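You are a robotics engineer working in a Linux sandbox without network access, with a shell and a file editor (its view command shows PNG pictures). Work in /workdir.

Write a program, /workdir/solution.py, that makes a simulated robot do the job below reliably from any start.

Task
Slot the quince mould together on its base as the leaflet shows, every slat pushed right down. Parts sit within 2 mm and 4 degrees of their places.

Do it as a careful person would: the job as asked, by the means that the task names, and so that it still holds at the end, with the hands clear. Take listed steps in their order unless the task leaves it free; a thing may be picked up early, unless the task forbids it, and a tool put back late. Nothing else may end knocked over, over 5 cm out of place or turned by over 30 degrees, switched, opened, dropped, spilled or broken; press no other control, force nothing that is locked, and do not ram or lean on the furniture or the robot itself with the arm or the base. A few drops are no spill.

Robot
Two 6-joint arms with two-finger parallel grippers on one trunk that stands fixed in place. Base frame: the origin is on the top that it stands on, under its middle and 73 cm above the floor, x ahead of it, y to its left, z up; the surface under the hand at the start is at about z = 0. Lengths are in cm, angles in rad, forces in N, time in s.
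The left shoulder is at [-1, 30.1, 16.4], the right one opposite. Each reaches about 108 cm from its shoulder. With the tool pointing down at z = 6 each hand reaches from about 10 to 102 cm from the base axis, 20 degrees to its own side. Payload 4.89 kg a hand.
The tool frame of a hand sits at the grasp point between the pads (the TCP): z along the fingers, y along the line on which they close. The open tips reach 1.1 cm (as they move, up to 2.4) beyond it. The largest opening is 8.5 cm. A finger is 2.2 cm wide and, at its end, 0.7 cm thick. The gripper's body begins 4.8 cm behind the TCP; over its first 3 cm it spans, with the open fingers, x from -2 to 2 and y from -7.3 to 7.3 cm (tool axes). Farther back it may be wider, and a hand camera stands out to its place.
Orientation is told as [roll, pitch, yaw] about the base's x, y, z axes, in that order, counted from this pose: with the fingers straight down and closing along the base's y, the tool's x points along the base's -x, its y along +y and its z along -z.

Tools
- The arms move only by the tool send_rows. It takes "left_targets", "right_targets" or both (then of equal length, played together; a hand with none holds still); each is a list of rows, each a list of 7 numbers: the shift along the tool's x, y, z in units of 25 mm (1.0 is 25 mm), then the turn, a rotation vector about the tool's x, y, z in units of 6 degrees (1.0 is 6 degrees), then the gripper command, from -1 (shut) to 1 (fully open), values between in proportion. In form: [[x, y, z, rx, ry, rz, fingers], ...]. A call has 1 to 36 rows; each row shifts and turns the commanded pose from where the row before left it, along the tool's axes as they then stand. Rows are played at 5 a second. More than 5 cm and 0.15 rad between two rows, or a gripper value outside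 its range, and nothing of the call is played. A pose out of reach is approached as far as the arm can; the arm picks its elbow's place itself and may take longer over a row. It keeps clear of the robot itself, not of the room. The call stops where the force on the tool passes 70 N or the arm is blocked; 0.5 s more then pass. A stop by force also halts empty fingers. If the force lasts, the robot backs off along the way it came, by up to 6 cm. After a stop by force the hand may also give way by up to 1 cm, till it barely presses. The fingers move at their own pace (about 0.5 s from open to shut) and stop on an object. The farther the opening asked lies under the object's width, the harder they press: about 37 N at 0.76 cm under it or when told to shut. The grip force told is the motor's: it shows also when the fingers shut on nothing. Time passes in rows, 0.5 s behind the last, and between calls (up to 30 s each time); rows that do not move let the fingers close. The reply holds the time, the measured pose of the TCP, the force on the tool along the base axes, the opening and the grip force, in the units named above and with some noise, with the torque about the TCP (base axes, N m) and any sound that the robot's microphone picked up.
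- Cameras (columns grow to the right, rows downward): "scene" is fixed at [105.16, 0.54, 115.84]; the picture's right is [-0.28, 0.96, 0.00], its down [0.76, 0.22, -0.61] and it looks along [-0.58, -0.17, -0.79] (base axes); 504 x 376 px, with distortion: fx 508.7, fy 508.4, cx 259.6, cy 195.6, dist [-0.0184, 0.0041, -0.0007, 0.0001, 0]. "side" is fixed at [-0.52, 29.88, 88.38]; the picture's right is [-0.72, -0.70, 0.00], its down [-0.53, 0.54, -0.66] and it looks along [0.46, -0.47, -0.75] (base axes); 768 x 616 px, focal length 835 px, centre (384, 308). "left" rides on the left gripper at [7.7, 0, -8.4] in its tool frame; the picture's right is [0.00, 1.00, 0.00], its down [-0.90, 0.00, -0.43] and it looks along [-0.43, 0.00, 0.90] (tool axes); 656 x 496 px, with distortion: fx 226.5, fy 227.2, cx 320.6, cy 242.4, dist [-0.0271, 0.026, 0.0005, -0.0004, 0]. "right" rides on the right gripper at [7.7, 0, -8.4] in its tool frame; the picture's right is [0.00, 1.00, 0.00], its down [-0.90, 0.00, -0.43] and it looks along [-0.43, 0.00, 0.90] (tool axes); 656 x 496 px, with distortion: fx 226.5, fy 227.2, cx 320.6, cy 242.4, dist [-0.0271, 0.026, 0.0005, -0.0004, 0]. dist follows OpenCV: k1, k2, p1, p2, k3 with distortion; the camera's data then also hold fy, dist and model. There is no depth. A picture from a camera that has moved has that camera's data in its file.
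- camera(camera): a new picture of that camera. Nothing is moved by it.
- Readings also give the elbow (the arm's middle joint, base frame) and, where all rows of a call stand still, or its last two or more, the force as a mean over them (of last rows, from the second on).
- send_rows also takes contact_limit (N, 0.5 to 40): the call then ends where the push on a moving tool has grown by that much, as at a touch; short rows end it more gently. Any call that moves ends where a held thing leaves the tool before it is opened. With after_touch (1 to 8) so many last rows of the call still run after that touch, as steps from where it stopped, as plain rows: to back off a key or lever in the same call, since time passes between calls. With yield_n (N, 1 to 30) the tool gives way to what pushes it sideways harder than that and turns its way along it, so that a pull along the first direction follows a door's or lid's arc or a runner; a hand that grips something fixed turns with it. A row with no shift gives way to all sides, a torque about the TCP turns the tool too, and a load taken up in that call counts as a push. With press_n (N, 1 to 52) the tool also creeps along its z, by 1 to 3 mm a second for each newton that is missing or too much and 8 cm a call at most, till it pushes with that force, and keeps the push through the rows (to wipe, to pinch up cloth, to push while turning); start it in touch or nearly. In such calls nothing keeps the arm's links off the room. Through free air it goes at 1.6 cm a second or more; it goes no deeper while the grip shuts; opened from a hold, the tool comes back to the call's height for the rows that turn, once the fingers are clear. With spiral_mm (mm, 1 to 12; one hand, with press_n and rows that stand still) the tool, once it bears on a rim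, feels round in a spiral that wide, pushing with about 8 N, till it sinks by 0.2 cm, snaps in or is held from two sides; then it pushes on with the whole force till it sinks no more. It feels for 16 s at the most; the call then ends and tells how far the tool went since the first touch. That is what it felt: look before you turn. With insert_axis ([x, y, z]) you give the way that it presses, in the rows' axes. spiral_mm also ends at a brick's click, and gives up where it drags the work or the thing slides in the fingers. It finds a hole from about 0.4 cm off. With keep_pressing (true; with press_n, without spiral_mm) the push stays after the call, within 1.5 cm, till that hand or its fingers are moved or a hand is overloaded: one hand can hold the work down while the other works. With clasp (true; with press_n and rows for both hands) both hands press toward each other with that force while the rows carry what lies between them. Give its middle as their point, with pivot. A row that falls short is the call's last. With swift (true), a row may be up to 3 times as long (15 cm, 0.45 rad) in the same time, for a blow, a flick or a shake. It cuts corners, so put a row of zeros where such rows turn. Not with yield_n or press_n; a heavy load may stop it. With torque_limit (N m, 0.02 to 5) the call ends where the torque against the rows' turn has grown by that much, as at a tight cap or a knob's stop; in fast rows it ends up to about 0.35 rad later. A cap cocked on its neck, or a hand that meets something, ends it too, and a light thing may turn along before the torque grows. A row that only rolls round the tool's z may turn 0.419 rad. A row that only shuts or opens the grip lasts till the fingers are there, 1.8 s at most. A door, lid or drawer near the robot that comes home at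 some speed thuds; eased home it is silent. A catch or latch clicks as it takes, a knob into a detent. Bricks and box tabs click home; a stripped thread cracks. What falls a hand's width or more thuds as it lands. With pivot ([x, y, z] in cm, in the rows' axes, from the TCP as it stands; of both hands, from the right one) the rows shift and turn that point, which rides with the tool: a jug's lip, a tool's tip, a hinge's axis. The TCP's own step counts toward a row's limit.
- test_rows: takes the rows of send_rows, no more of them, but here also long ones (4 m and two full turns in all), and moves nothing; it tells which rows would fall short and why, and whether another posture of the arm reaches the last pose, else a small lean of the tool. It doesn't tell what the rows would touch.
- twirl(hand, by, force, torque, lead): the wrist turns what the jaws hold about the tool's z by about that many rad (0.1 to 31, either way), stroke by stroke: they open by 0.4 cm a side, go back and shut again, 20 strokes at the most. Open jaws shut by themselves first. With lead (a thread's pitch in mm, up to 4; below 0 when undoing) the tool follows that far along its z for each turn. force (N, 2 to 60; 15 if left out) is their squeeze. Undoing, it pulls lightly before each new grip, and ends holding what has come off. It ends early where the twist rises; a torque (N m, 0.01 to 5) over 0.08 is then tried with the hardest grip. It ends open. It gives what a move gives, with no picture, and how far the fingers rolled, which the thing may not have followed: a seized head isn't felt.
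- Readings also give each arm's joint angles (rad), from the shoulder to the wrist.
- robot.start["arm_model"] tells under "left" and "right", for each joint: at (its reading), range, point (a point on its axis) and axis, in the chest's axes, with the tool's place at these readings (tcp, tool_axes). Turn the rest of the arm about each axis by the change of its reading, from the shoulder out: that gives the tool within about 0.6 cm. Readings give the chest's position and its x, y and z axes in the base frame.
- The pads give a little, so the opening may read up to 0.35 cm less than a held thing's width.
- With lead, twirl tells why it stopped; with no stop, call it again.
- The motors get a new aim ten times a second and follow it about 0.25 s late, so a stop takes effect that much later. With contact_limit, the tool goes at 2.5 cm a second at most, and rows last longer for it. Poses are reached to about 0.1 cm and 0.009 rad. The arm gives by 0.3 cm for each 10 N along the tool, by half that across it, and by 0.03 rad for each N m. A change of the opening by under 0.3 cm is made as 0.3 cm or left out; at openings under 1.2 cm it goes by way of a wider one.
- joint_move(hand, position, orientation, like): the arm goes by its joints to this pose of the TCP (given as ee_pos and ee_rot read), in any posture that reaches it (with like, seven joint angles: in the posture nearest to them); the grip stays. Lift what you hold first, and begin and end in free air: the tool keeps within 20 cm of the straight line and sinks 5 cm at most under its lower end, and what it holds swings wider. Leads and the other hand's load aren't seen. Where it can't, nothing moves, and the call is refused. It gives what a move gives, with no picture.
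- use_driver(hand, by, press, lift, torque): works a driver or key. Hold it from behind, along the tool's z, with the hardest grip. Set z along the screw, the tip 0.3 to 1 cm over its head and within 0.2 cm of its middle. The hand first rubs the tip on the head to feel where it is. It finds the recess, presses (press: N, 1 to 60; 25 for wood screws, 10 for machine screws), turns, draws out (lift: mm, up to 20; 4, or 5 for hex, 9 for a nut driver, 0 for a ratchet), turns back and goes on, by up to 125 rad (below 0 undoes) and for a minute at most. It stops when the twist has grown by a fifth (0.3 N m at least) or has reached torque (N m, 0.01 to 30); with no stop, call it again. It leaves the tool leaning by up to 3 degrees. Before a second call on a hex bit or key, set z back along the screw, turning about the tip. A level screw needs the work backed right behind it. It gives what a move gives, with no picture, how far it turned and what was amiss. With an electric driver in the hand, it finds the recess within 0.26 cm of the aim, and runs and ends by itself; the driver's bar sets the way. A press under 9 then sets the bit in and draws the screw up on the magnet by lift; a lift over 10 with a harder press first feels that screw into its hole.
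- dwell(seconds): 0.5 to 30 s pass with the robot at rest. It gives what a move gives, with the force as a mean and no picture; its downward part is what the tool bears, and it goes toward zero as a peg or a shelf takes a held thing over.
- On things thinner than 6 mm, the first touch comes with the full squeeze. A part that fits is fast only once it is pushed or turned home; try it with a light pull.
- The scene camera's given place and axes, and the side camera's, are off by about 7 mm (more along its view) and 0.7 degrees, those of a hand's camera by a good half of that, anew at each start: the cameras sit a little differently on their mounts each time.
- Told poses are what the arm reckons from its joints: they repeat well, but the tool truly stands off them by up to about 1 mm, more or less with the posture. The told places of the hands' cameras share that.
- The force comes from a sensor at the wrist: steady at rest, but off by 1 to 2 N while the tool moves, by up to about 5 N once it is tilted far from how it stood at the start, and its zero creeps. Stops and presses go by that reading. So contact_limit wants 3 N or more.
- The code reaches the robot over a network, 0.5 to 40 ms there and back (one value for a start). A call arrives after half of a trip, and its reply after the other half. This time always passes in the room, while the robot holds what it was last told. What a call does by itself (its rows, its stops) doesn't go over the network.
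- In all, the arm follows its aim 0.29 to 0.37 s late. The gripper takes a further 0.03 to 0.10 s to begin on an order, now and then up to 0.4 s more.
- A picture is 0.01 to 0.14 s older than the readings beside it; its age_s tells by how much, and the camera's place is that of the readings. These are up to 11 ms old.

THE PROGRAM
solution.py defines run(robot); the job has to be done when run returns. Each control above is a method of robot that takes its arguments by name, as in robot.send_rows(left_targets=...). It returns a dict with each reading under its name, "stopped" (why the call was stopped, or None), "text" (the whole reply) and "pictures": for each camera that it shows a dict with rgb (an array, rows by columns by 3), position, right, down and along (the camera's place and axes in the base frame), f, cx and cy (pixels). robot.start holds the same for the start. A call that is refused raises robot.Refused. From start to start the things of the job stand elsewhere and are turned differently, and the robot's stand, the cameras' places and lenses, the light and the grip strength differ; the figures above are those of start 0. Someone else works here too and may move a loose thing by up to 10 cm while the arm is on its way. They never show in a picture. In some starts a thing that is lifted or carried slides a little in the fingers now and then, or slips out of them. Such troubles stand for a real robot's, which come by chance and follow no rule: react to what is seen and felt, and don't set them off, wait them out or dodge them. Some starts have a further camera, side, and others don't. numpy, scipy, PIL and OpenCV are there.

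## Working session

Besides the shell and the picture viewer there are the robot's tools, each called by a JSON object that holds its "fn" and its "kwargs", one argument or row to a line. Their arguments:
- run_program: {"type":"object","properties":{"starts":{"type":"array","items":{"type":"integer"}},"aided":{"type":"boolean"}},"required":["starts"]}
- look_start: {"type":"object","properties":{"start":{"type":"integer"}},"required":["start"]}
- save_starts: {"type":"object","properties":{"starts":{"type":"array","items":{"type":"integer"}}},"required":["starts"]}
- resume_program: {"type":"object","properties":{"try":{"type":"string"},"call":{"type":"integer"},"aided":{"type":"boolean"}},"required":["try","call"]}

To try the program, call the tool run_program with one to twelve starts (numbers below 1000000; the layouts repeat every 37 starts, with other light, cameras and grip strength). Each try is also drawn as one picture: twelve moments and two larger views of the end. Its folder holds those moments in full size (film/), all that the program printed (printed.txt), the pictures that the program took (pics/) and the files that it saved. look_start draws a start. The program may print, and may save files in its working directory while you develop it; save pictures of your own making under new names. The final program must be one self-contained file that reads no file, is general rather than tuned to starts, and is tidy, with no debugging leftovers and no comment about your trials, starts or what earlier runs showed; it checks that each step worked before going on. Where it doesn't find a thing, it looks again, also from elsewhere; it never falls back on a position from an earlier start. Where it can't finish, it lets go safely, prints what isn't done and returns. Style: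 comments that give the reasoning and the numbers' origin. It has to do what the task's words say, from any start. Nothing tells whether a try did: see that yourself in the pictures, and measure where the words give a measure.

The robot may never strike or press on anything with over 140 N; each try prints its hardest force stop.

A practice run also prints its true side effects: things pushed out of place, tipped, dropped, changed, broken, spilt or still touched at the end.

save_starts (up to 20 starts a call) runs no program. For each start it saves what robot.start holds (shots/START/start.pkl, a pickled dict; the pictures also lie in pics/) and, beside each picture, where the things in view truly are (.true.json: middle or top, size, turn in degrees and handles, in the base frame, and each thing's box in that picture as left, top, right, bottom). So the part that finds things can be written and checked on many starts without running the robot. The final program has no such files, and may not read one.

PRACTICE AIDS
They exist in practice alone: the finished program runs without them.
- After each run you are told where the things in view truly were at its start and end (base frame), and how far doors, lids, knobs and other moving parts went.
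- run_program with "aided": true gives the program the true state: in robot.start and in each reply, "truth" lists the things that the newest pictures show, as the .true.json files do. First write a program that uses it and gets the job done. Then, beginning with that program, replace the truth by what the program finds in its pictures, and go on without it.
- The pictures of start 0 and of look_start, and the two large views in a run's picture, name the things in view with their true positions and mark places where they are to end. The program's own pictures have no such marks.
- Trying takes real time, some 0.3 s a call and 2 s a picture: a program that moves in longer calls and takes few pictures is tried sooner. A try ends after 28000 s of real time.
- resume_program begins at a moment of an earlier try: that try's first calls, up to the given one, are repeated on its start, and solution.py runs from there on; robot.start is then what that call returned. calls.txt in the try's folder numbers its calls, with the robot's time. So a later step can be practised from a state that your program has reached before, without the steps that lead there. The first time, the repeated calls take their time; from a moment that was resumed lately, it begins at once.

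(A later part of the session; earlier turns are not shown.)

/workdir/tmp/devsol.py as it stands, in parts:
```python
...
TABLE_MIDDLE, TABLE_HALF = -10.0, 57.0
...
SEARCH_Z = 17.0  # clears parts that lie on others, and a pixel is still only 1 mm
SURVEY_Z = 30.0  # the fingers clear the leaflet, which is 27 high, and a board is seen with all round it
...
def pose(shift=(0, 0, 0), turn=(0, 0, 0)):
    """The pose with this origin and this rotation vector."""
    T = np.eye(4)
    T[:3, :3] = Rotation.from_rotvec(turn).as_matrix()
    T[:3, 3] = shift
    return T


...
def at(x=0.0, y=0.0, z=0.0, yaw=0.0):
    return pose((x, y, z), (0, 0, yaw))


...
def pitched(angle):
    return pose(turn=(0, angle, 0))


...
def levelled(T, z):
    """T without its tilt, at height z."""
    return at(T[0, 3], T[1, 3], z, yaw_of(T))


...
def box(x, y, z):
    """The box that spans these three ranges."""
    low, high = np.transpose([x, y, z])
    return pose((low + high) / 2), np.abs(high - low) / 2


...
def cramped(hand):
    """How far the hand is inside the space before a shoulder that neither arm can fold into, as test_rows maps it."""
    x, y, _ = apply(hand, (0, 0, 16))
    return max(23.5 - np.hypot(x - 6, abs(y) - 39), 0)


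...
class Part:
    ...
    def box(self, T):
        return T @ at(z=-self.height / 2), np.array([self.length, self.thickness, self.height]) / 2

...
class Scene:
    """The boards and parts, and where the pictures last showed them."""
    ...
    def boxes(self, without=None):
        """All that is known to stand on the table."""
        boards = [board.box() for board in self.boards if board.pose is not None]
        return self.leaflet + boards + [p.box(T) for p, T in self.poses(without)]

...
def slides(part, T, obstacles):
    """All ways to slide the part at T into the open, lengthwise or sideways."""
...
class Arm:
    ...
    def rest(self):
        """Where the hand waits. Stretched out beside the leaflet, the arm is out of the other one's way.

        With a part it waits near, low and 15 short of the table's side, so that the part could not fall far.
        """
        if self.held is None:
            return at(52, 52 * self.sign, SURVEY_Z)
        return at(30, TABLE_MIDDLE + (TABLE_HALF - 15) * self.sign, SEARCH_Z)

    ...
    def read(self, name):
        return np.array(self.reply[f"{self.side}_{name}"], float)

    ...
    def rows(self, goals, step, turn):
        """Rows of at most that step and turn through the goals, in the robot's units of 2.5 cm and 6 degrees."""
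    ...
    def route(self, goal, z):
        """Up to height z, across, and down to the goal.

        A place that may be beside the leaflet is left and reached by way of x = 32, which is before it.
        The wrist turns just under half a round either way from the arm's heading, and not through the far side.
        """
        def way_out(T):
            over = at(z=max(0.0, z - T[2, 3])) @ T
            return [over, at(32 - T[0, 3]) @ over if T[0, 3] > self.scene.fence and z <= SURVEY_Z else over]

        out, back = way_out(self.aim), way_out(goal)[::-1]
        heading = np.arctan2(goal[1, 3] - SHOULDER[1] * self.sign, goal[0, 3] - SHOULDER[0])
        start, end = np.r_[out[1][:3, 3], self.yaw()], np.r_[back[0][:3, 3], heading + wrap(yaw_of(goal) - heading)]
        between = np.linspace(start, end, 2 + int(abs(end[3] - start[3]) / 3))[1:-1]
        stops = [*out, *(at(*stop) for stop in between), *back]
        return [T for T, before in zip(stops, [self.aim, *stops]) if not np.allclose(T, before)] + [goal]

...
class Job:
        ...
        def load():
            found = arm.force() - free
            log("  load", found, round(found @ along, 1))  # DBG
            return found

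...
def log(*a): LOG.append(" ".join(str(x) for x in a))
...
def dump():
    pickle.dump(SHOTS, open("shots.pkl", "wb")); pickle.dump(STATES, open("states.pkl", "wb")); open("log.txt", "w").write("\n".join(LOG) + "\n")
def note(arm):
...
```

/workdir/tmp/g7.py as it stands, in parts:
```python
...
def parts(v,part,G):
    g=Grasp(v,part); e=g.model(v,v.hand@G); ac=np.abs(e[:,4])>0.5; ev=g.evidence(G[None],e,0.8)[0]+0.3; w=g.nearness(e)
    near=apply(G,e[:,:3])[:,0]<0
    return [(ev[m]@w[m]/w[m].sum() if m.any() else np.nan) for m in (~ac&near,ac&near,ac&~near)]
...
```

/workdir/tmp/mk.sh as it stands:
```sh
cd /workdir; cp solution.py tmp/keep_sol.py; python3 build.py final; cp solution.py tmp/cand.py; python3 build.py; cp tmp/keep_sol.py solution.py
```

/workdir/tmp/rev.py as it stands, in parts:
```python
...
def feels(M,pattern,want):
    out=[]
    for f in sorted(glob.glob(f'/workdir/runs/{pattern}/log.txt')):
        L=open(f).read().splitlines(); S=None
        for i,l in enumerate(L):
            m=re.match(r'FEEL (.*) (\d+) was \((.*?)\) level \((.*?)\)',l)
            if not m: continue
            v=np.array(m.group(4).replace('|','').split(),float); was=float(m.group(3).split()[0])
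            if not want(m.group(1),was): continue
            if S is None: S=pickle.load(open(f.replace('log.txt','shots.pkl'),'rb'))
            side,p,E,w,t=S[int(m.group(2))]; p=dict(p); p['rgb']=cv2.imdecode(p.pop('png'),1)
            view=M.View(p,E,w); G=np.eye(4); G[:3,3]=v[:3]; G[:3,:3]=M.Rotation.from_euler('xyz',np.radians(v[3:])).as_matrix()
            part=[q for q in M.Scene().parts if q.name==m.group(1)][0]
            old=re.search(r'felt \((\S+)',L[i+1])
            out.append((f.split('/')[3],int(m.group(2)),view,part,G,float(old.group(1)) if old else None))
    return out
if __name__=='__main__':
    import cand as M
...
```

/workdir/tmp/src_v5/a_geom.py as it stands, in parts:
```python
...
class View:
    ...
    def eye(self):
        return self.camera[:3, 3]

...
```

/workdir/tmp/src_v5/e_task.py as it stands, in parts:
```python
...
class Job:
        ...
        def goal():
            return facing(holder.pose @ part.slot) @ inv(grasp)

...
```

View /workdir/tmp/a.png

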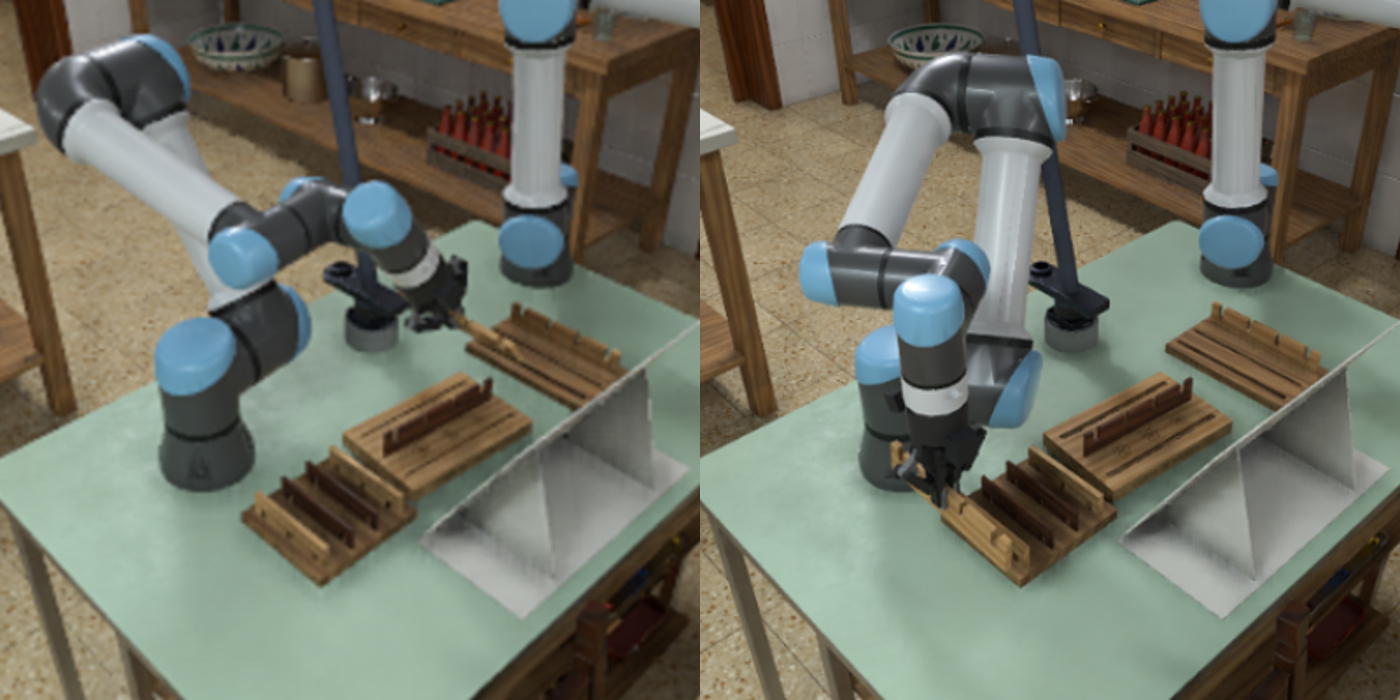

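```bash
cd /workdir && python3 - <<'E'
def sub(p,old,new):
    s=open(p).read(); assert s.count(old)==1,(p,old,s.count(old)); open(p,'w').write(s.replace(old,new))
p='src/d_arm.py'
sub(p,"return at(30, TABLE_MIDDLE + (TABLE_HALF - 15) * self.sign, SEARCH_Z)","return at(34, TABLE_MIDDLE + (TABLE_HALF - 15) * self.sign, SEARCH_Z)")
sub(p,'''        The wrist turns just under half a round either way from the arm's heading, and not through the far side.
        """
''','''        The wrist turns just under half a round either way from the arm's heading, and not through the far side.
        """
        # Beyond y = 25 the shoulder swings out to x = 19 and up to z = 24, so a rail's end has to pass above it.
        if self.held is not None and self.held.is_rail and max(abs(self.aim[1, 3]), abs(goal[1, 3])) > 25:
            z = max(z, SURVEY_Z)

''')
E
sh tmp/mk.sh; cat > tmp/p4.py <<'E'
# the slides that the planner prefers in logged situations, under different weights for cramped places
import sys,re,glob,pickle,numpy as np
sys.path.insert(0,'/workdir/tmp')
import devsol as M
from devsol import *
def cases(pattern):
    for f in sorted(glob.glob(f'/workdir/runs/{pattern}/log.txt')):
        try: St={s['shot']:s for s in pickle.load(open(f.replace('log.txt','states.pkl'),'rb'))}
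        except Exception: continue
        best=None; leaf=None
        for l in open(f):
            if l.startswith('leaflet') and leaf is None: leaf=float(l.split()[1])
            m=re.match(r'FOUND (.*) \[(\d+),.*\((.*)\) (\S+)',l)
            if m and (best is None or float(m.group(4))>best[0]): best=(float(m.group(4)),int(m.group(2)),np.array(m.group(3).replace('|','').split(),float))
            if l.startswith(('PICK','SETBACK')): best=None
            if l.startswith('SLIDE') and best:
                s=St[best[1]]; sc=Scene()
                for b,T in zip(sc.boards,s['boards']): b.pose=T
                for p,w,se,le in zip(sc.parts,s['where'],s['seen'],s['lean']): p.where,p.seen,p.lean=w,se,le
                sc.leaflet=[(at(leaf-1.2,-10)@pitched(.35)@at(10,0,13),np.array([10,24,16]))]
                part=sc.parts[s['part']]; v=best[2]; T=np.eye(4); T[:3,:3]=Rotation.from_euler('xyz',np.radians(v[3:])).as_matrix(); T[:3,3]=v[:3]; T=T@at(z=part.height/2)
                obs=sc.boxes(part)+[box((-2,14),(34,50),(0,24)),box((-2,14),(-50,-34),(0,24)),box((-13,8),(-6,6),(0,90)),box((-50,150),(-100,100),(-10,0))]
                yield f.split('/')[3],part,T,obs,l.strip(),v
                best=None
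if __name__=='__main__':
    for run,part,T,obs,l,v in cases(sys.argv[1]):
        print(run,part.name,v,'|',l[:90]); W=slides(part,T,obs); seen=set(); rows=[]
        for w in sorted(W,key=lambda w:w.cost):
            key=(w.on_top,tuple(w.shift.round(0)))
            if key in seen: continue
            seen.add(key); d=w.shift*(1-0.7/norm(w.shift))
            rows.append('%s%s c%.1f cr%.1f hand%.1f'%('top' if w.on_top else '',w.shift[:2].round(0),w.cost,cramped(pose(d)@levelled(T,0)),cramped(w.hand)))
        print('    ',' ; '.join(rows[:7]))
E
time python3 tmp/p4.py '046_start[98][24]'
```

```text
046_start84 middle rail [  22.29   16.79    2.1    90.      0.   -173.9 ] | SLIDE left False (9.06 15.39 4.40 | 0.0 0.0 6.1) [8.651 0.917 0.   ] 1.7
     [-9. -1.] c2.1 cr1.5 hand0.0 ; [-6. -1.] c2.6 cr0.7 hand0.0 ; [-12.  -1.] c2.8 cr2.1 hand0.0 ; [-15.  -2.] c3.3 cr2.3 hand0.0 ; [15.  2.] c6.8 cr0.0 hand0.0 ; [12.  1.] c7.1 cr0.0 hand0.0 ; [9. 1.] c7.4 cr0.0 hand0.0
046_start84 second thin slat [  23.57  -25.82    1.81 -141.6     0.3   179.2 ] | SLIDE right False (32.56 -26.75 4.40 | 0.0 0.0 89.2) [-3.7    0.054  0.   ] 9.9
     [-12.   0.] c9.1 cr9.9 hand0.0 ; [-4.  0.] c9.6 cr4.7 hand0.0 ; [-6.  0.] c9.9 cr6.6 hand0.0 ; [-9.  0.] c10.2 cr8.2 hand0.0 ; [-15.   0.] c10.3 cr11.0 hand0.0 ; [-0. -3.] c11.9 cr3.6 hand0.0 ; [0. 3.] c12.2 cr1.0 hand0.0
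046_start84 second thin slat [ 20.79 -25.89   1.82 140.5   -0.6   -0.5 ] | SLIDE right False (30.50 -25.97 5.43 | 17.2 0.1 89.5) [-8.7    0.075  0.   ] 9.4
     [-9.  0.] c9.0 cr9.9 hand0.0 ; [-12.   0.] c10.2 cr11.1 hand0.0 ; [-15.   0.] c10.4 cr11.7 hand0.0 ; [-4.  0.] c10.6 cr6.9 hand0.0 ; [-6.  0.] c10.8 cr8.5 hand0.0 ; top[0. 3.] c13.5 cr3.1 hand2.8 ; [-0. -3.] c13.6 cr6.0 hand2.0
046_start92 first thin slat [ 28.33 -30.69   3.77  23.8   -0.7  179.7 ] | SLIDE right False (37.62 -31.54 5.20 | 0.0 0.0 -0.3) [-6.2    0.034  0.   ] 4.2
     [-9.  0.] c4.4 cr6.4 hand0.0 ; [-6.  0.] c4.5 cr4.3 hand0.0 ; [-12.   0.] c5.3 cr8.8 hand0.0 ; [-15.   0.] c7.9 cr11.0 hand0.0 ; top[-0. -4.] c8.4 cr0.3 hand0.0 ; top[-0. -6.] c8.9 cr0.9 hand0.0 ; [-4.  0.] c9.1 cr2.1 hand0.0
046_start92 first thin slat [ 25.26 -32.72   2.1  -90.     0.     0.  ] | SLIDE right False (34.56 -32.71 4.40 | 0.0 0.0 0.0) [-3.7   -0.003  0.   ] 9.1
     [-4.  0.] c9.1 cr5.1 hand0.0 ; [0. 3.] c11.8 cr1.4 hand0.0 ; top[9. 0.] c15.7 cr0.0 hand3.2 ; top[6. 0.] c15.9 cr0.0 hand3.2 ; top[4. 0.] c16.2 cr0.0 hand3.2 ; top[-0. -4.] c17.2 cr3.5 hand3.2 ; top[-4.  0.] c17.7 cr5.1 hand3.2
046_start92 first thin slat [ 22.24 -32.73   2.1  -90.     0.     0.2 ] | SLIDE right False (31.54 -32.69 4.40 | 0.0 0.0 0.2) [-3.    -0.011  0.   ] 11.2
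     [-3. -0.] c11.2 cr7.2 hand0.0 ; [-0.  3.] c12.5 cr4.0 hand0.1 ; top[12.  0.] c15.7 cr0.0 hand6.1 ; top[9. 0.] c16.0 cr0.0 hand6.1 ; top[6. 0.] c16.3 cr0.2 hand6.1 ; top[4. 0.] c17.3 cr2.5 hand6.1 ; top[ 0. -4.] c18.9 cr6.3 hand6.1
046_start92 first thin slat [ 19.92 -32.74   1.93  88.8   13.4  179.9 ] | SLIDE right False (29.63 -32.75 4.63 | -0.0 17.2 -0.1) [-3.7    0.005  0.   ] 7.6
     [-4.  0.] c7.0 cr9.7 hand0.0 ; [-6.  0.] c9.1 cr11.5 hand0.0 ; [-9.  0.] c11.9 cr13.1 hand0.0 ; [-12.   0.] c12.7 cr14.5 hand0.0 ; [0. 3.] c15.2 cr5.9 hand2.4
046_start92 first thin slat [ 16.77 -32.74   1.39  90.5    9.3  179.9 ] | SLIDE right False (26.58 -32.76 4.63 | -0.0 17.2 -0.1) [-3.7    0.009  0.   ] 12.1
     [-4.  0.] c12.1 cr12.0 hand0.0 ; [-6.  0.] c12.6 cr13.5 hand0.0 ; [-9.  0.] c13.0 cr14.5 hand0.0 ; [0. 3.] c18.1 cr8.2 hand5.6
real	0m33.267s
user	0m33.154s
sys	0m0.117s
```

```bash
cd /workdir && ls && ls src tmp | head -100 && md5sum solution.py tmp/final_v7.py && cat build.py
```

```text
build.py
dbg.py
lib0.py
mont.py
pics
res.py
runs
shots
solution.py
src
start0
tmp
vis0.py
src:
a_geom.py
b_scene.py
c_find.py
d_arm.py
e_task.py
z_debug.py

tmp:
a.png
b.png
b_scene_grid.py
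b_scene_half.py
bench.py
bench_base.pkl
bench_base.txt
bench_t1.pkl
bench_t2.pkl
bench_t2.txt
c.png
c1.py
cal.py
caltest.py
cand.py
cand_a.py
cand_b.py
cand_c.py
chk.py
d.png
devsol.py
ed.py
eq.py
exp_reach.py
f1.py
f2.py
f3.py
f4.py
final_keep.py
final_v7.py
g1.py
g10.py
g2.py
g3.py
g3.txt
g4.py
g5.py
g6.py
g7.pkl
g7.py
g8.py
g9.py
keep_sol.py
m1.py
m88.png
m88b.png
m97.png
meas.py
mk.sh
mont.py
old7.py
p1.py
p2.py
p3.py
p4.py
putdown.py
q97.py
q97b.py
q97c.py
q97d.py
q_table.py
r1.py
r79.py
rev.py
rev2.py
rimtest.py
s1.py
s2.py
seq.py
sp.py
src_v1
src_v2
src_v3
src_v5
src_v6
src_v7
src_v7b
src_v8a
sub.py
t1.py
t2.py
t3.py
t4.py
t5.py
t6.py
t7.py
t8.py
tab.py
v1.py
v2.py
v3.py
0fa62b6bae4ad667f240c9c4d23e6fc4  solution.py
0fa62b6bae4ad667f240c9c4d23e6fc4  tmp/final_v7.py
import sys,glob,re
final=len(sys.argv)>1 and sys.argv[1]=='final'
s=''.join(open(f).read() for f in sorted(glob.glob('/workdir/src/[a-z]_*.py')) if not(final and 'z_debug' in f))
if final: s=''.join(l for l in s.splitlines(True) if not l.rstrip().endswith('# DBG'))
else: open('/workdir/tmp/devsol.py','w').write(s)
if len(sys.argv)>1 and sys.argv[1]=='drop': s+='\nDROPS = lambda rng: %s\nSEED = %r\n'%(sys.argv[2],sys.argv[3] if len(sys.argv)>3 else '')
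if len(sys.argv)>4 and sys.argv[1]=='drop': s+='ROWS = %s\n'%sys.argv[4]
if len(sys.argv)>1 and sys.argv[1]=='move': s+='\nMOVES = lambda rng: %s\nSEED = %r\n'%(sys.argv[2],sys.argv[3] if len(sys.argv)>3 else '')
compile(s,'solution.py','exec'); open('/workdir/solution.py','w').write(s)
```

```bash
cd /workdir && python3 build.py drop "{rng.choice([0,1,2]), rng.choice([3,4]), rng.choice([5,6])}" "" "(4,7)" && tail -5 solution.py && ls runs | tail -15 && grep -n "SEED" -r runs/046_start92/*.py 2>/dev/null | tail -3; ls runs/046_start92
```

```text
    _run(R())

DROPS = lambda rng: {rng.choice([0,1,2]), rng.choice([3,4]), rng.choice([5,6])}
SEED = ''
ROWS = (4,7)
045_start101
045_start103
045_start105
045_start108
045_start97
045_start99
046_start103
046_start105
046_start108
046_start82
046_start84
046_start92
046_start97
046_start99
047_start92
1891:            self.n = 0; self.rng = random.Random(str(self.left.robot.start["left_ee_pos"]) + SEED); self.plan = MOVES(self.rng)
1908:    rng = random.Random(str(robot.start["left_ee_pos"]) + str(robot.start["right_ee_pos"]) + SEED)
1935:SEED = 'b'
calls.txt
film
film.png
log.txt
pics
printed.txt
shots.pkl
solution.py
states.pkl
```

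```bash
cd /workdir && cat src/z_debug.py && wc -l src/*.py
```

```text
import pickle, random
np.set_printoptions(precision=3, suppress=True, linewidth=200)
SHOTS = []
LOG = []
STATES = []
def log(*a): LOG.append(" ".join(str(x) for x in a))
def fmt(T):
    return "(%.2f %.2f %.2f | %.1f %.1f %.1f)" % (*T[:3, 3], *np.degrees(Rotation.from_matrix(T[:3, :3]).as_euler("xyz")))
def shot(arm, picture):
    p = {k: v for k, v in picture.items() if k != "rgb"}
    p["png"] = cv2.imencode(".png", picture["rgb"])[1]
    SHOTS.append((arm.side, p, arm.eye_error, float(arm.read("grip_width")), arm.reply["clock"]))
    return len(SHOTS) - 1
def state(job, part, views):
    sc = job.scene
    STATES.append(dict(boards=[b.pose for b in sc.boards], where=[p.where for p in sc.parts], seen=[p.seen for p in sc.parts], lean=[p.lean for p in sc.parts], shot=views[0].no, n=len(views), part=sc.parts.index(part)))
def dump():
    pickle.dump(SHOTS, open("shots.pkl", "wb")); pickle.dump(STATES, open("states.pkl", "wb")); open("log.txt", "w").write("\n".join(LOG) + "\n")
def note(arm):
    for k, v in arm.reply.items():
        if k not in ("truth", "pictures", "text", "stopped", "clock") and not k.startswith(("left_", "right_", "chest", "stopped", "head")) and "joints allow" not in k:
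            log("NOTE", arm.reply["clock"], k[:60], str(v)[:110])
    if arm.reply["stopped"] and "as was asked" not in arm.reply["stopped"]: log("STOP", arm.reply["clock"], arm.reply["stopped"][:110])
def truth(arm, reply):
    if "truth" in reply:
        t = reply["truth"]; t = t["things"] if isinstance(t, dict) else t
        log("T", len(SHOTS), arm.reply["clock"], "hand", fmt(arm.measured()), [(q["name"], q["centre"], q.get("yaw"), q.get("tilt")) for q in t if "spinner" not in q["name"]])

# practice only: MOVES(rng) gives the numbers of the steps before which a board seems to have moved (my belief is shifted)
MOVES = None
_step = Job.step
def step(self):
    if MOVES is not None:
        if not hasattr(self, "n"):
            self.n = 0; self.rng = random.Random(str(self.left.robot.start["left_ee_pos"]) + SEED); self.plan = MOVES(self.rng)
        if self.n in self.plan and self.left.eye_error is not None:
            todo = [p for p in self.scene.parts if p.where != "base"]
            board = self.base if not todo or todo[0].where == "hand" else todo[0].holder
            a, d = self.rng.uniform(0, 7), self.rng.uniform(1, 10)
            board.pose = at(d * np.cos(a), d * np.sin(a)) @ board.pose @ at(yaw=self.rng.uniform(-0.3, 0.3))
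            log("DELIBERATE MOVE", board.name, round(d, 1), round(a, 1))
        self.n += 1
    return _step(self)
Job.step = step

# deliberate drops, for practice only: DROPS(rng) gives the numbers of the carries on which the fingers open
DROPS = None
ROWS = (4, 11)
_run = run
def run(robot):
    if DROPS is None: return _run(robot)
    rng = random.Random(str(robot.start["left_ee_pos"]) + str(robot.start["right_ee_pos"]) + SEED)
    plan = DROPS(rng); count = [0]; armed = [False]
    real = robot.send_rows
    class R:
        def __getattr__(self, k): return getattr(robot, k)
        def send_rows(self, **kw):
            key = [k for k in kw if k.endswith("_targets")][0]; rows = kw[key]
            if not armed[0]: return real(**kw)
            armed[0] = False
            n = min(rng.randint(*ROWS), len(rows) + 1)
            log("DELIBERATE DROP at row", n, "of", len(rows))
            if n > len(rows): rows = rows + [[0] * 6 + [-1]] * 3; n += 2
            real(**{key: rows[:n - 1] + [r[:6] + [-0.55] for r in (rows + [[0] * 7] * 3)[n - 1:n + 2]]})
            r = dict(real(**{key: [[0] * 6 + [-1]] * 2})); r["stopped"] = "deliberate"
            return r
    travel = Arm.travel
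    def hooked(self, goal, z=CARRY_Z, **how):
        import sys
        if self.held is not None and sys._getframe(1).f_code.co_name == "approach" and self.held not in carried:
            carried.append(self.held)
            armed[0] = len(carried) - 1 in plan
        return travel(self, goal, z, **how)
    carried = []
    Arm.travel = hooked
    _run(R())
   547 src/a_geom.py
   224 src/b_scene.py
   288 src/c_find.py
   156 src/d_arm.py
   644 src/e_task.py
    77 src/z_debug.py
  1936 total
```

```bash
cd /workdir && python3 build.py drop "{rng.choice([0,1,2]), rng.choice([3,4]), rng.choice([5,6])}" "b" "(4,7)" && tail -4 runs/046_start92/solution.py && tail -4 solution.py
```

```text
DROPS = lambda rng: {rng.choice([0,1,2]), rng.choice([3,4]), rng.choice([5,6])}
SEED = 'b'
ROWS = (4,7)

DROPS = lambda rng: {rng.choice([0,1,2]), rng.choice([3,4]), rng.choice([5,6])}
SEED = 'b'
ROWS = (4,7)
```

{"fn": "run_program", "kwargs": {
  "starts": [92,84,97,105,77,90]
}}

```text
start 92: the program ran to its end; ended at 863 s after 498 calls; force stops 0; side effects: none; picture: runs/048_start92/film.png
truly, at the start (base frame, cm): mould base middle [27.8, -12.0, 1.3], turned -95.0 degrees; side rail middle [27.6, 21.2, 3.4], turned 0.0 degrees; middle rail middle [27.6, 16.4, 3.4], turned 0.0 degrees; side rail middle [27.6, 11.6, 3.4], turned 0.0 degrees; end slat middle [29.0, -29.8, 3.1], turned 0.0 degrees; thin slat middle [29.0, -34.6, 3.1], turned 0.0 degrees; thin slat middle [29.0, -39.4, 3.1], turned 0.0 degrees; end slat middle [29.0, -44.2, 3.1], turned 0.0 degrees; mould leaflet middle [50.5, -10.0, 13.3], turned -90.0 degrees
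truly, at the end (base frame, cm): mould base middle [27.8, -12.0, 1.3], turned -95.0 degrees; side rail middle [22.2, -11.6, 4.5], turned 85.0 degrees; middle rail middle [27.8, -12.1, 4.5], turned 85.0 degrees; side rail middle [33.4, -12.6, 4.5], turned 85.0 degrees; end slat middle [26.9, -21.4, 4.9], turned -5.0 degrees; thin slat middle [27.5, -15.2, 4.9], turned -5.0 degrees; thin slat middle [28.1, -9.0, 4.9], turned -5.0 degrees; end slat middle [28.6, -2.8, 4.9], turned -5.0 degrees; slat holder middle [29.0, -37.3, 0.9], turned -90.0 degrees

start 84: the program ran to its end; ended at 599 s after 438 calls; force stops 0; side effects: none; picture: runs/048_start84/film.png
truly, at the start (base frame, cm): mould base middle [22.9, -11.6, 1.3], turned -91.0 degrees; side rail middle [22.6, 21.2, 3.4], turned 0.0 degrees; middle rail middle [22.6, 16.4, 3.4], turned 0.0 degrees; side rail middle [22.6, 11.6, 3.4], turned 0.0 degrees; end slat middle [24.0, -29.8, 3.1], turned 0.0 degrees; thin slat middle [24.0, -34.6, 3.1], turned 0.0 degrees; thin slat middle [24.0, -39.4, 3.1], turned 0.0 degrees; end slat middle [24.0, -44.2, 3.1], turned 0.0 degrees; mould leaflet middle [46.1, -13.7, 13.3], turned -91.0 degrees; rail holder middle [22.6, 16.4, 0.9], turned -90.0 degrees; spinner lid middle [95.0, 3.2, 15.7], turned to -0.0 degrees (shut 0.0, open 100.0)
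truly, at the end (base frame, cm): mould base middle [22.9, -11.6, 1.3], turned -91.0 degrees; side rail middle [28.5, -11.7, 4.5], turned 89.0 degrees; middle rail middle [22.9, -11.7, 4.5], turned 89.0 degrees; side rail middle [17.2, -11.6, 4.5], turned 89.0 degrees; end slat middle [24.0, -29.9, 3.1], turned 0.0 degrees; thin slat middle [22.9, -8.6, 4.9], turned -1.0 degrees; thin slat middle [12.2, -26.4, 1.5], turned -1.0 degrees; end slat middle [24.0, -44.2, 3.1], turned 0.0 degrees; slat holder middle [24.0, -37.1, 0.9], turned -90.0 degrees; mould leaflet middle [46.1, -13.7, 13.3], turned -91.0 degrees
truly, parts that move: spinner lid turns from 0 (shut) to 100 (open) degrees: -0 at the start, -0 to -0 on the way, -0 at the end
Not done: the second thin slat lies where no hand can get at it. Not in place: second thin slat, first end slat, second end slat.

start 97: the program ran to its end; ended at 1306 s after 648 calls; force stops 0; side effects: none; picture: runs/048_start97/film.png
truly, at the start (base frame, cm): mould base middle [31.6, -8.8, 1.3], turned -86.0 degrees; side rail middle [32.6, 21.2, 3.4], turned 0.0 degrees; middle rail middle [32.6, 16.4, 3.4], turned 0.0 degrees; side rail middle [32.6, 11.6, 3.4], turned 0.0 degrees; end slat middle [33.0, -29.4, 3.1], turned 5.0 degrees; thin slat middle [33.4, -34.1, 3.1], turned 5.0 degrees; thin slat middle [33.8, -38.9, 3.1], turned 5.0 degrees; end slat middle [34.3, -43.7, 3.1], turned 5.0 degrees; mould leaflet middle [56.2, -11.8, 13.3], turned -91.0 degrees; slat holder middle [33.6, -36.5, 0.9], turned -85.0 degrees; rail holder middle [32.6, 16.4, 0.9], turned -90.0 degrees
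truly, at the end (base frame, cm): mould base middle [31.7, -8.8, 1.3], turned -85.0 degrees; side rail middle [37.3, -8.3, 4.5], turned -85.0 degrees; middle rail middle [31.7, -8.7, 4.5], turned -85.0 degrees; side rail middle [26.1, -9.2, 4.5], turned 95.0 degrees; end slat middle [31.0, 0.5, 4.9], turned 4.0 degrees; thin slat middle [31.5, -5.6, 4.9], turned 4.0 degrees; thin slat middle [32.0, -11.8, 4.9], turned -175.0 degrees; end slat middle [32.5, -18.0, 4.9], turned 5.0 degrees; slat holder middle [33.6, -36.5, 0.9], turned -85.0 degrees

start 105: the program ran to its end; ended at 957 s after 550 calls; force stops 0; side effects: none; picture: runs/048_start105/film.png
truly, at the start (base frame, cm): mould base middle [32.7, -9.7, 1.3], turned -103.0 degrees; side rail middle [32.6, 21.2, 3.4], turned 0.0 degrees; middle rail middle [32.6, 16.4, 3.4], turned 0.0 degrees; side rail middle [32.6, 11.6, 3.4], turned 0.0 degrees; end slat middle [32.2, -29.2, 3.1], turned 1.0 degrees; thin slat middle [32.4, -34.0, 3.1], turned 1.0 degrees; thin slat middle [32.5, -38.8, 3.1], turned 1.0 degrees; end slat middle [32.6, -43.6, 3.1], turned 1.0 degrees; mould leaflet middle [55.8, -8.1, 13.3], turned -91.0 degrees; slat holder middle [32.4, -36.4, 0.9], turned -89.0 degrees; rail holder middle [32.6, 16.4, 0.9], turned -90.0 degrees
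truly, at the end (base frame, cm): mould base middle [32.7, -9.7, 1.3], turned -103.0 degrees; side rail middle [27.2, -8.5, 4.5], turned 77.0 degrees; middle rail middle [32.7, -9.8, 4.5], turned 77.0 degrees; side rail middle [38.1, -11.1, 4.5], turned 77.0 degrees; end slat middle [30.6, -18.9, 4.9], turned -13.0 degrees; thin slat middle [32.0, -12.8, 4.9], turned -13.0 degrees; thin slat middle [33.4, -6.8, 4.9], turned -13.0 degrees; end slat middle [34.7, -0.8, 4.9], turned -13.0 degrees; slat holder middle [32.4, -36.5, 0.9], turned -88.0 degrees

start 77: the program ran to its end; ended at 1022 s after 535 calls; force stops 0; side effects: none; picture: runs/048_start77/film.png
truly, at the start (base frame, cm): mould base middle [33.7, -8.5, 1.3], turned 69.0 degrees; side rail middle [37.1, 21.4, 3.4], turned 2.0 degrees; middle rail middle [37.2, 16.6, 3.4], turned 2.0 degrees; side rail middle [37.4, 11.8, 3.4], turned 2.0 degrees; end slat middle [37.1, -28.6, 3.1], turned 3.0 degrees; thin slat middle [37.4, -33.3, 3.1], turned 3.0 degrees; thin slat middle [37.6, -38.1, 3.1], turned 3.0 degrees; end slat middle [37.9, -42.9, 3.1], turned 3.0 degrees; mould leaflet middle [61.4, -8.5, 13.3], turned -89.0 degrees; slat holder middle [37.5, -35.7, 0.9], turned -87.0 degrees; rail holder middle [37.2, 16.6, 0.9], turned -88.0 degrees
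truly, at the end (base frame, cm): mould base middle [33.7, -8.6, 1.3], turned 69.0 degrees; side rail middle [28.4, -6.6, 4.5], turned 69.0 degrees; middle rail middle [33.6, -8.6, 4.5], turned 69.0 degrees; side rail middle [38.9, -10.7, 4.5], turned 69.0 degrees; end slat middle [30.2, -17.3, 4.9], turned -21.0 degrees; thin slat middle [32.5, -11.5, 4.9], turned -21.0 degrees; thin slat middle [34.8, -5.8, 4.9], turned -21.0 degrees; end slat middle [37.1, 0.1, 4.9], turned -21.0 degrees; slat holder middle [37.5, -35.8, 0.9], turned -86.0 degrees

start 90: the program ran to its end; ended at 1161 s after 690 calls; force stops 0; side effects: none; picture: runs/048_start90/film.png
truly, at the start (base frame, cm): mould base middle [27.3, -10.9, 1.3], turned -81.0 degrees; side rail middle [27.6, 21.2, 3.4], turned 0.0 degrees; middle rail middle [27.6, 16.4, 3.4], turned 0.0 degrees; side rail middle [27.6, 11.6, 3.4], turned 0.0 degrees; end slat middle [30.0, -30.1, 3.1], turned 2.0 degrees; thin slat middle [30.1, -34.9, 3.1], turned 2.0 degrees; thin slat middle [30.3, -39.7, 3.1], turned 2.0 degrees; end slat middle [30.4, -44.5, 3.1], turned 2.0 degrees; mould leaflet middle [50.9, -11.9, 13.3], turned -91.0 degrees; slat holder middle [30.2, -37.3, 0.9], turned -88.0 degrees
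truly, at the end (base frame, cm): mould base middle [27.3, -10.4, 1.3], turned -81.0 degrees; side rail middle [32.8, -9.6, 4.5], turned -81.0 degrees; middle rail middle [27.3, -10.4, 4.5], turned -81.0 degrees; side rail middle [21.7, -11.2, 4.5], turned -81.0 degrees; end slat middle [11.4, -26.6, 0.5], turned 0.0 degrees; thin slat middle [26.8, -7.3, 4.9], turned -172.0 degrees; thin slat middle [27.7, -13.4, 4.9], turned 9.0 degrees; end slat middle [30.4, -44.6, 3.1], turned 2.0 degrees; slat holder middle [30.2, -37.4, 0.9], turned -88.0 degrees; mould leaflet middle [50.9, -11.9, 13.3], turned -91.0 degrees
Not done: the right arm was held up. Not in place: first end slat, second end slat.
```

```bash
cd /workdir && grep -H leant runs/048_*/log.txt | head; for s in 84 90; do echo == $s; grep -v "^NOTE" runs/048_start$s/log.txt | tail -60 | cut -c1-220; done
```

```text
== 84
  no reach right (14.61 -26.59 17.00 | 0.0 0.0 -1.0) (row 4: the arm would meet the robot's body; short by 6.5 cm and 0.0 r
  no reach left (14.61 -26.59 17.00 | 0.0 0.0 -1.0) (row 10: the arm would meet the other arm; short by 1.3 cm and 0.0 rad
  no reach right (11.63 -25.74 17.00 | 0.0 0.0 -1.0) (row 4: the arm would meet the robot's body; short by 6.6 cm and 0.0 r
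  no reach left (11.63 -25.74 17.00 | 0.0 0.0 -1.0) (row 10: the arm would meet the other arm; short by 0.4 cm and 0.0 rad
  no reach right (17.60 -27.44 17.00 | 0.0 0.0 -1.0) (row 4: the arm would meet the robot's body; short by 6.3 cm and 0.0 r
  no reach left (17.60 -27.44 17.00 | 0.0 0.0 -1.0) (row 10: the arm would meet the other arm; short by 2.2 cm and 0.0 rad
  no reach right (10.62 -26.02 17.00 | 0.0 0.0 -1.0) (row 4: the arm would meet the robot's body; short by 8.4 cm and 0.0 r
  no reach left (10.62 -26.02 17.00 | 0.0 0.0 -1.0) (row 10: the arm would meet the other arm; short by 8.5 cm and 0.0 rad
  no reach right (12.05 -24.93 17.00 | -0.3 17.2 -1.0) (row 4: the arm would meet the robot's body; short by 4.6 cm and 0.035
  no reach left (12.05 -24.93 17.00 | -0.3 17.2 -1.0) (row 10: the arm would meet the other arm; short by 1.1 cm and 0.0 rad
  no reach right (9.14 -24.89 17.00 | 0.0 0.0 -1.0) (row 4: the arm would meet the robot's body; short by 6.8 cm and 0.0 r
  no reach left (9.14 -24.89 17.00 | 0.0 0.0 -1.0) (row 11: the arm would meet the other arm; short by 8.8 cm and 0.0 rad
  no reach right (11.61 -26.54 17.00 | 0.0 0.0 -1.0) (row 4: the arm would meet the robot's body; short by 6.5 cm and 0.0 r
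  no reach left (11.61 -26.54 17.00 | 0.0 0.0 -1.0) (row 10: the arm would meet the other arm; short by 1.3 cm and 0.0 rad
  no reach right (11.61 -26.54 17.00 | 0.0 0.0 -1.0) (row 4: the arm would meet the robot's body; short by 6.5 cm and 0.0 r
  no reach left (11.61 -26.54 17.00 | 0.0 0.0 -1.0) (row 10: the arm would meet the other arm; short by 1.3 cm and 0.0 rad
  no reach right (11.83 -25.73 17.00 | -0.3 17.2 -1.0) (row 4: the arm would meet the robot's body; short by 4.5 cm and 0.035
  no reach left (11.83 -25.73 17.00 | -0.3 17.2 -1.0) (row 10: the arm would meet the other arm; short by 1.9 cm and 0.0 rad
  no reach right (9.13 -25.69 17.00 | 0.0 0.0 -1.0) (row 4: the arm would meet the robot's body; short by 6.6 cm and 0.0 r
  no reach left (9.13 -25.69 17.00 | 0.0 0.0 -1.0) (row 10: the arm would meet the other arm; short by 0.4 cm and 0.0 rad
  no reach right (14.60 -27.39 17.00 | 0.0 0.0 -1.0) (row 4: the arm would meet the robot's body; short by 6.3 cm and 0.0 r
  no reach left (14.60 -27.39 17.00 | 0.0 0.0 -1.0) (row 10: the arm would meet the other arm; short by 2.2 cm and 0.0 rad
  no reach right (6.64 -24.85 17.00 | 0.0 0.0 -1.0) (row 4: the arm would meet the robot's body; short by 6.8 cm and 0.0 r
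  no reach left (6.64 -24.85 17.00 | 0.0 0.0 -1.0) (row 11: the arm would meet the other arm; short by 8.8 cm and 0.0 rad
  no reach right (9.55 -24.89 17.00 | -0.3 17.2 -1.0) (row 4: the arm would meet the robot's body; short by 4.6 cm and 0.035
  no reach left (9.55 -24.89 17.00 | -0.3 17.2 -1.0) (row 10: the arm would meet the other arm; short by 1.1 cm and 0.0 rad
  no reach right (9.11 -26.49 17.00 | 0.0 0.0 -1.0) (row 4: the arm would meet the robot's body; short by 6.5 cm and 0.0 r
  no reach left (9.11 -26.49 17.00 | 0.0 0.0 -1.0) (row 10: the arm would meet the other arm; short by 1.3 cm and 0.0 rad
  no reach right (11.62 -26.52 17.00 | -0.3 17.2 -1.0) (row 4: the arm would meet the robot's body; short by 4.3 cm and 0.035
  no reach left (11.62 -26.52 17.00 | -0.3 17.2 -1.0) (row 10: the arm would meet the other arm; short by 2.6 cm and 0.017 r
  no reach right (6.63 -25.65 17.00 | 0.0 0.0 -1.0) (row 4: the arm would meet the robot's body; short by 6.6 cm and 0.0 r
  no reach left (6.63 -25.65 17.00 | 0.0 0.0 -1.0) (row 10: the arm would meet the other arm; short by 0.4 cm and 0.0 rad
  no reach right (9.11 -26.49 17.00 | 0.0 0.0 -1.0) (row 4: the arm would meet the robot's body; short by 6.5 cm and 0.0 r
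  no reach left (9.11 -26.49 17.00 | 0.0 0.0 -1.0) (row 10: the arm would meet the other arm; short by 1.3 cm and 0.0 rad
  no reach right (11.60 -27.34 17.00 | 0.0 0.0 -1.0) (row 4: the arm would meet the robot's body; short by 6.3 cm and 0.0 r
  no reach left (11.60 -27.34 17.00 | 0.0 0.0 -1.0) (row 10: the arm would meet the other arm; short by 2.2 cm and 0.0 rad
  no reach right (12.32 -26.54 17.00 | -0.3 17.2 -1.0) (row 4: the arm would meet the robot's body; short by 4.0 cm and 0.035
  no reach left (12.32 -26.54 17.00 | -0.3 17.2 -1.0) (row 10: the arm would meet the other arm; short by 2.8 cm and 0.017 r
  no reach right (9.34 -25.68 17.00 | -0.3 17.2 -1.0) (row 4: the arm would meet the robot's body; short by 4.5 cm and 0.035
  no reach left (9.34 -25.68 17.00 | -0.3 17.2 -1.0) (row 10: the arm would meet the other arm; short by 1.9 cm and 0.0 rad
  no reach right (11.60 -27.34 17.00 | 0.0 0.0 -1.0) (row 4: the arm would meet the robot's body; short by 6.3 cm and 0.0 r
  no reach left (11.60 -27.34 17.00 | 0.0 0.0 -1.0) (row 10: the arm would meet the other arm; short by 2.2 cm and 0.0 rad
  no reach right (7.05 -24.85 17.00 | -0.3 17.2 -1.0) (row 4: the arm would meet the robot's body; short by 4.6 cm and 0.035
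  no reach left (7.05 -24.85 17.00 | -0.3 17.2 -1.0) (row 10: the arm would meet the other arm; short by 1.1 cm and 0.0 rad
  no reach right (6.61 -26.45 17.00 | 0.0 0.0 -1.0) (row 4: the arm would meet the robot's body; short by 6.5 cm and 0.0 r
  no reach left (6.61 -26.45 17.00 | 0.0 0.0 -1.0) (row 10: the arm would meet the other arm; short by 1.3 cm and 0.0 rad
  no reach right (6.61 -26.45 17.00 | 0.0 0.0 -1.0) (row 4: the arm would meet the robot's body; short by 6.5 cm and 0.0 r
  no reach left (6.61 -26.45 17.00 | 0.0 0.0 -1.0) (row 10: the arm would meet the other arm; short by 1.3 cm and 0.0 rad
  no reach right (9.12 -26.48 17.00 | -0.3 17.2 -1.0) (row 4: the arm would meet the robot's body; short by 4.3 cm and 0.035
  no reach left (9.12 -26.48 17.00 | -0.3 17.2 -1.0) (row 10: the arm would meet the other arm; short by 2.6 cm and 0.017 r
  no reach right (9.82 -26.49 17.00 | -0.3 17.2 -1.0) (row 4: the arm would meet the robot's body; short by 4.0 cm and 0.035
  no reach left (9.82 -26.49 17.00 | -0.3 17.2 -1.0) (row 10: the arm would meet the other arm; short by 2.8 cm and 0.017 r
  no reach right (9.10 -27.29 17.00 | 0.0 0.0 -1.0) (row 4: the arm would meet the robot's body; short by 6.3 cm and 0.0 r
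  no reach left (9.10 -27.29 17.00 | 0.0 0.0 -1.0) (row 10: the arm would meet the other arm; short by 2.2 cm and 0.0 rad
  no reach right (6.84 -25.64 17.00 | -0.3 17.2 -1.0) (row 4: the arm would meet the robot's body; short by 4.5 cm and 0.035
  no reach left (6.84 -25.64 17.00 | -0.3 17.2 -1.0) (row 10: the arm would meet the other arm; short by 1.9 cm and 0.0 rad
  no reach right (11.61 -27.32 17.00 | -0.3 17.2 -1.0) (row 4: the arm would meet the robot's body; short by 4.2 cm and 0.035
  no reach left (11.61 -27.32 17.00 | -0.3 17.2 -1.0) (row 10: the arm would meet the other arm; short by 3.4 cm and 0.017 r
  no reach right (9.10 -27.29 17.00 | 0.0 0.0 -1.0) (row 4: the arm would meet the robot's body; short by 6.3 cm and 0.0 r
  no reach left (9.10 -27.29 17.00 | 0.0 0.0 -1.0) (row 10: the arm would meet the other arm; short by 2.2 cm and 0.0 rad
== 90
  no reach left (20.66 -26.09 17.00 | 0.0 0.0 80.2) (row 10: the arm would meet the other arm; short by 8.0 cm and 0.14 ra
  no reach left (25.66 -26.09 17.00 | 0.0 0.0 80.2) (row 10: the arm would meet the other arm; short by 2.3 cm and 0.035 r
  no reach left (25.66 -31.27 17.00 | 0.0 0.0 -80.2) (row 11: the arm would meet the other arm; short by 9.4 cm and 0.14 ra
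  no reach left (14.05 -18.68 17.00 | 0.0 0.0 0.0) (row 10: the arm would meet the other arm; short by 5.2 cm and 0.0 rad
  no reach left (9.05 -18.68 17.00 | 0.0 0.0 0.0) (row 10: the arm would meet the other arm; short by 5.6 cm and 0.0 rad
  no reach left (19.05 -18.68 17.00 | 0.0 0.0 0.0) (row 10: the arm would meet the other arm; short by 2.7 cm and 0.0 rad
leaflet 41.69991289968314 -31.306399113270388 4.993600886729425
 spot 122 base (27.32 -10.32 2.63 | -0.1 -0.1 -81.5) 0.98 734
 spot 122 rail holder (27.76 16.88 1.76 | -0.2 0.0 -0.8) 0.73 137
 spot 122 rail holder (27.76 16.88 1.76 | -0.2 0.0 -0.8) 0.73 137
 spot 122 slat holder (30.24 -37.32 1.74 | 0.2 0.0 1.7) 0.65 3095
 spot 122 slat holder (30.24 -37.33 1.74 | 0.2 0.0 1.7) 0.65 3094
FOUND first end slat [122, 123, 124, 125, 126, 127] (14.07 -26.70 1.55 | -58.2 -0.3 -179.2) 0.086
leaflet 41.84649490183278 -31.433086276616713 -3.7096900805125372
 spot 128 base (27.37 -10.39 2.67 | -0.1 0.1 -81.5) 0.96 608
 spot 128 rail holder (27.81 16.81 1.67 | -0.1 -0.0 -0.0) 0.77 366
 spot 128 rail holder (27.81 16.81 1.67 | -0.1 -0.0 -0.0) 0.77 367
 spot 128 slat holder (30.25 -37.38 1.77 | 0.2 0.2 1.7) 0.5 1204
 spot 128 slat holder (30.26 -37.47 1.75 | 0.6 0.1 1.8) 0.53 1259
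FOUND first end slat [128, 129, 130, 131] (14.07 -26.70 1.49 | 57.1 -0.2 0.7) 0.116
SLIDE right False (23.98 -26.59 2.83 | -17.2 0.2 -89.3) [-3.7   -0.044  0.   ] 7.8
  sliding True [ 0.1 -0.3 -1.5]
  sliding True [ 0.1 -0.6 -0.6]
  sliding True [-0.3  0.1 -0.8]
  no reach right (22.62 -31.27 17.00 | 0.0 0.0 -80.2) (row 8: the arm would meet the robot's body; short by 0.1 cm and 0.07 
SETBACK Setback('the right arm was held up')
  no reach right (22.62 -31.27 17.00 | 0.0 0.0 -80.2) (row 9: the arm would meet the robot's body; short by 0.1 cm and 0.087
SETBACK Setback('the right arm was held up')
  no reach right (22.62 -31.27 17.00 | 0.0 0.0 -80.2) (row 7: the arm would meet the robot's body; short by 0.2 cm and 0.087
SETBACK Setback('the right arm was held up')
  no reach right (22.62 -31.27 17.00 | 0.0 0.0 -80.2) (row 9: the arm would meet the robot's body; short by 0.1 cm and 0.087
SETBACK Setback('the right arm was held up')
  no reach right (22.62 -31.27 17.00 | 0.0 0.0 -80.2) (row 8: the arm would meet the robot's body; short by 0.2 cm and 0.087
SETBACK Setback('the right arm was held up')
  no reach right (22.62 -31.27 17.00 | 0.0 0.0 -80.2) (row 8: the arm would meet the robot's body; short by 0.2 cm and 0.087
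SETBACK Setback('the right arm was held up')
  no reach right (22.62 -31.27 17.00 | 0.0 0.0 -80.2) (row 8: the arm would meet the robot's body; short by 0.2 cm and 0.087
SETBACK Setback('the right arm was held up')
  no reach right (22.62 -31.27 17.00 | 0.0 0.0 -80.2) (row 7: the arm would meet the robot's body; short by 0.2 cm and 0.087
SETBACK Setback('the right arm was held up')
  no reach right (22.62 -31.27 17.00 | 0.0 0.0 -80.2) (row 9: the arm would meet the robot's body; short by 0.1 cm and 0.087
SETBACK Setback('the right arm was held up')
  no reach right (22.62 -31.27 17.00 | 0.0 0.0 -80.2) (row 8: the arm would meet the robot's body; short by 0.2 cm and 0.087
SETBACK Setback('the right arm was held up')
  no reach right (22.62 -31.27 17.00 | 0.0 0.0 -80.2) (row 8: the arm would meet the robot's body; short by 0.1 cm and 0.07 
SETBACK Setback('the right arm was held up')
  no reach right (22.62 -31.27 17.00 | 0.0 0.0 -80.2) (row 8: the arm would meet the robot's body; short by 0.2 cm and 0.087
SETBACK Setback('the right arm was held up')
  no reach right (22.62 -31.27 17.00 | 0.0 0.0 -80.2) (row 9: the arm would meet the robot's body; short by 0.1 cm and 0.087
SETBACK Setback('the right arm was held up')
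  no reach right (22.62 -31.27 17.00 | 0.0 0.0 -80.2) (row 8: the arm would meet the robot's body; short by 0.1 cm and 0.07 
SETBACK Setback('the right arm was held up')
  no reach right (22.62 -31.27 17.00 | 0.0 0.0 -80.2) (row 9: the arm would meet the robot's body; short by 0.2 cm and 0.087
SETBACK Setback('the right arm was held up')
  no reach right (22.62 -31.27 17.00 | 0.0 0.0 -80.2) (row 7: the arm would meet the robot's body; short by 0.2 cm and 0.087
SETBACK Setback('the right arm was held up')
  no reach right (22.62 -31.27 17.00 | 0.0 0.0 -80.2) (row 8: the arm would meet the robot's body; short by 0.2 cm and 0.087
SETBACK Setback('the right arm was held up')
  no reach right (22.62 -31.27 17.00 | 0.0 0.0 -80.2) (row 7: the arm would meet the robot's body; short by 0.1 cm and 0.07 
SETBACK Setback('the right arm was held up')
```

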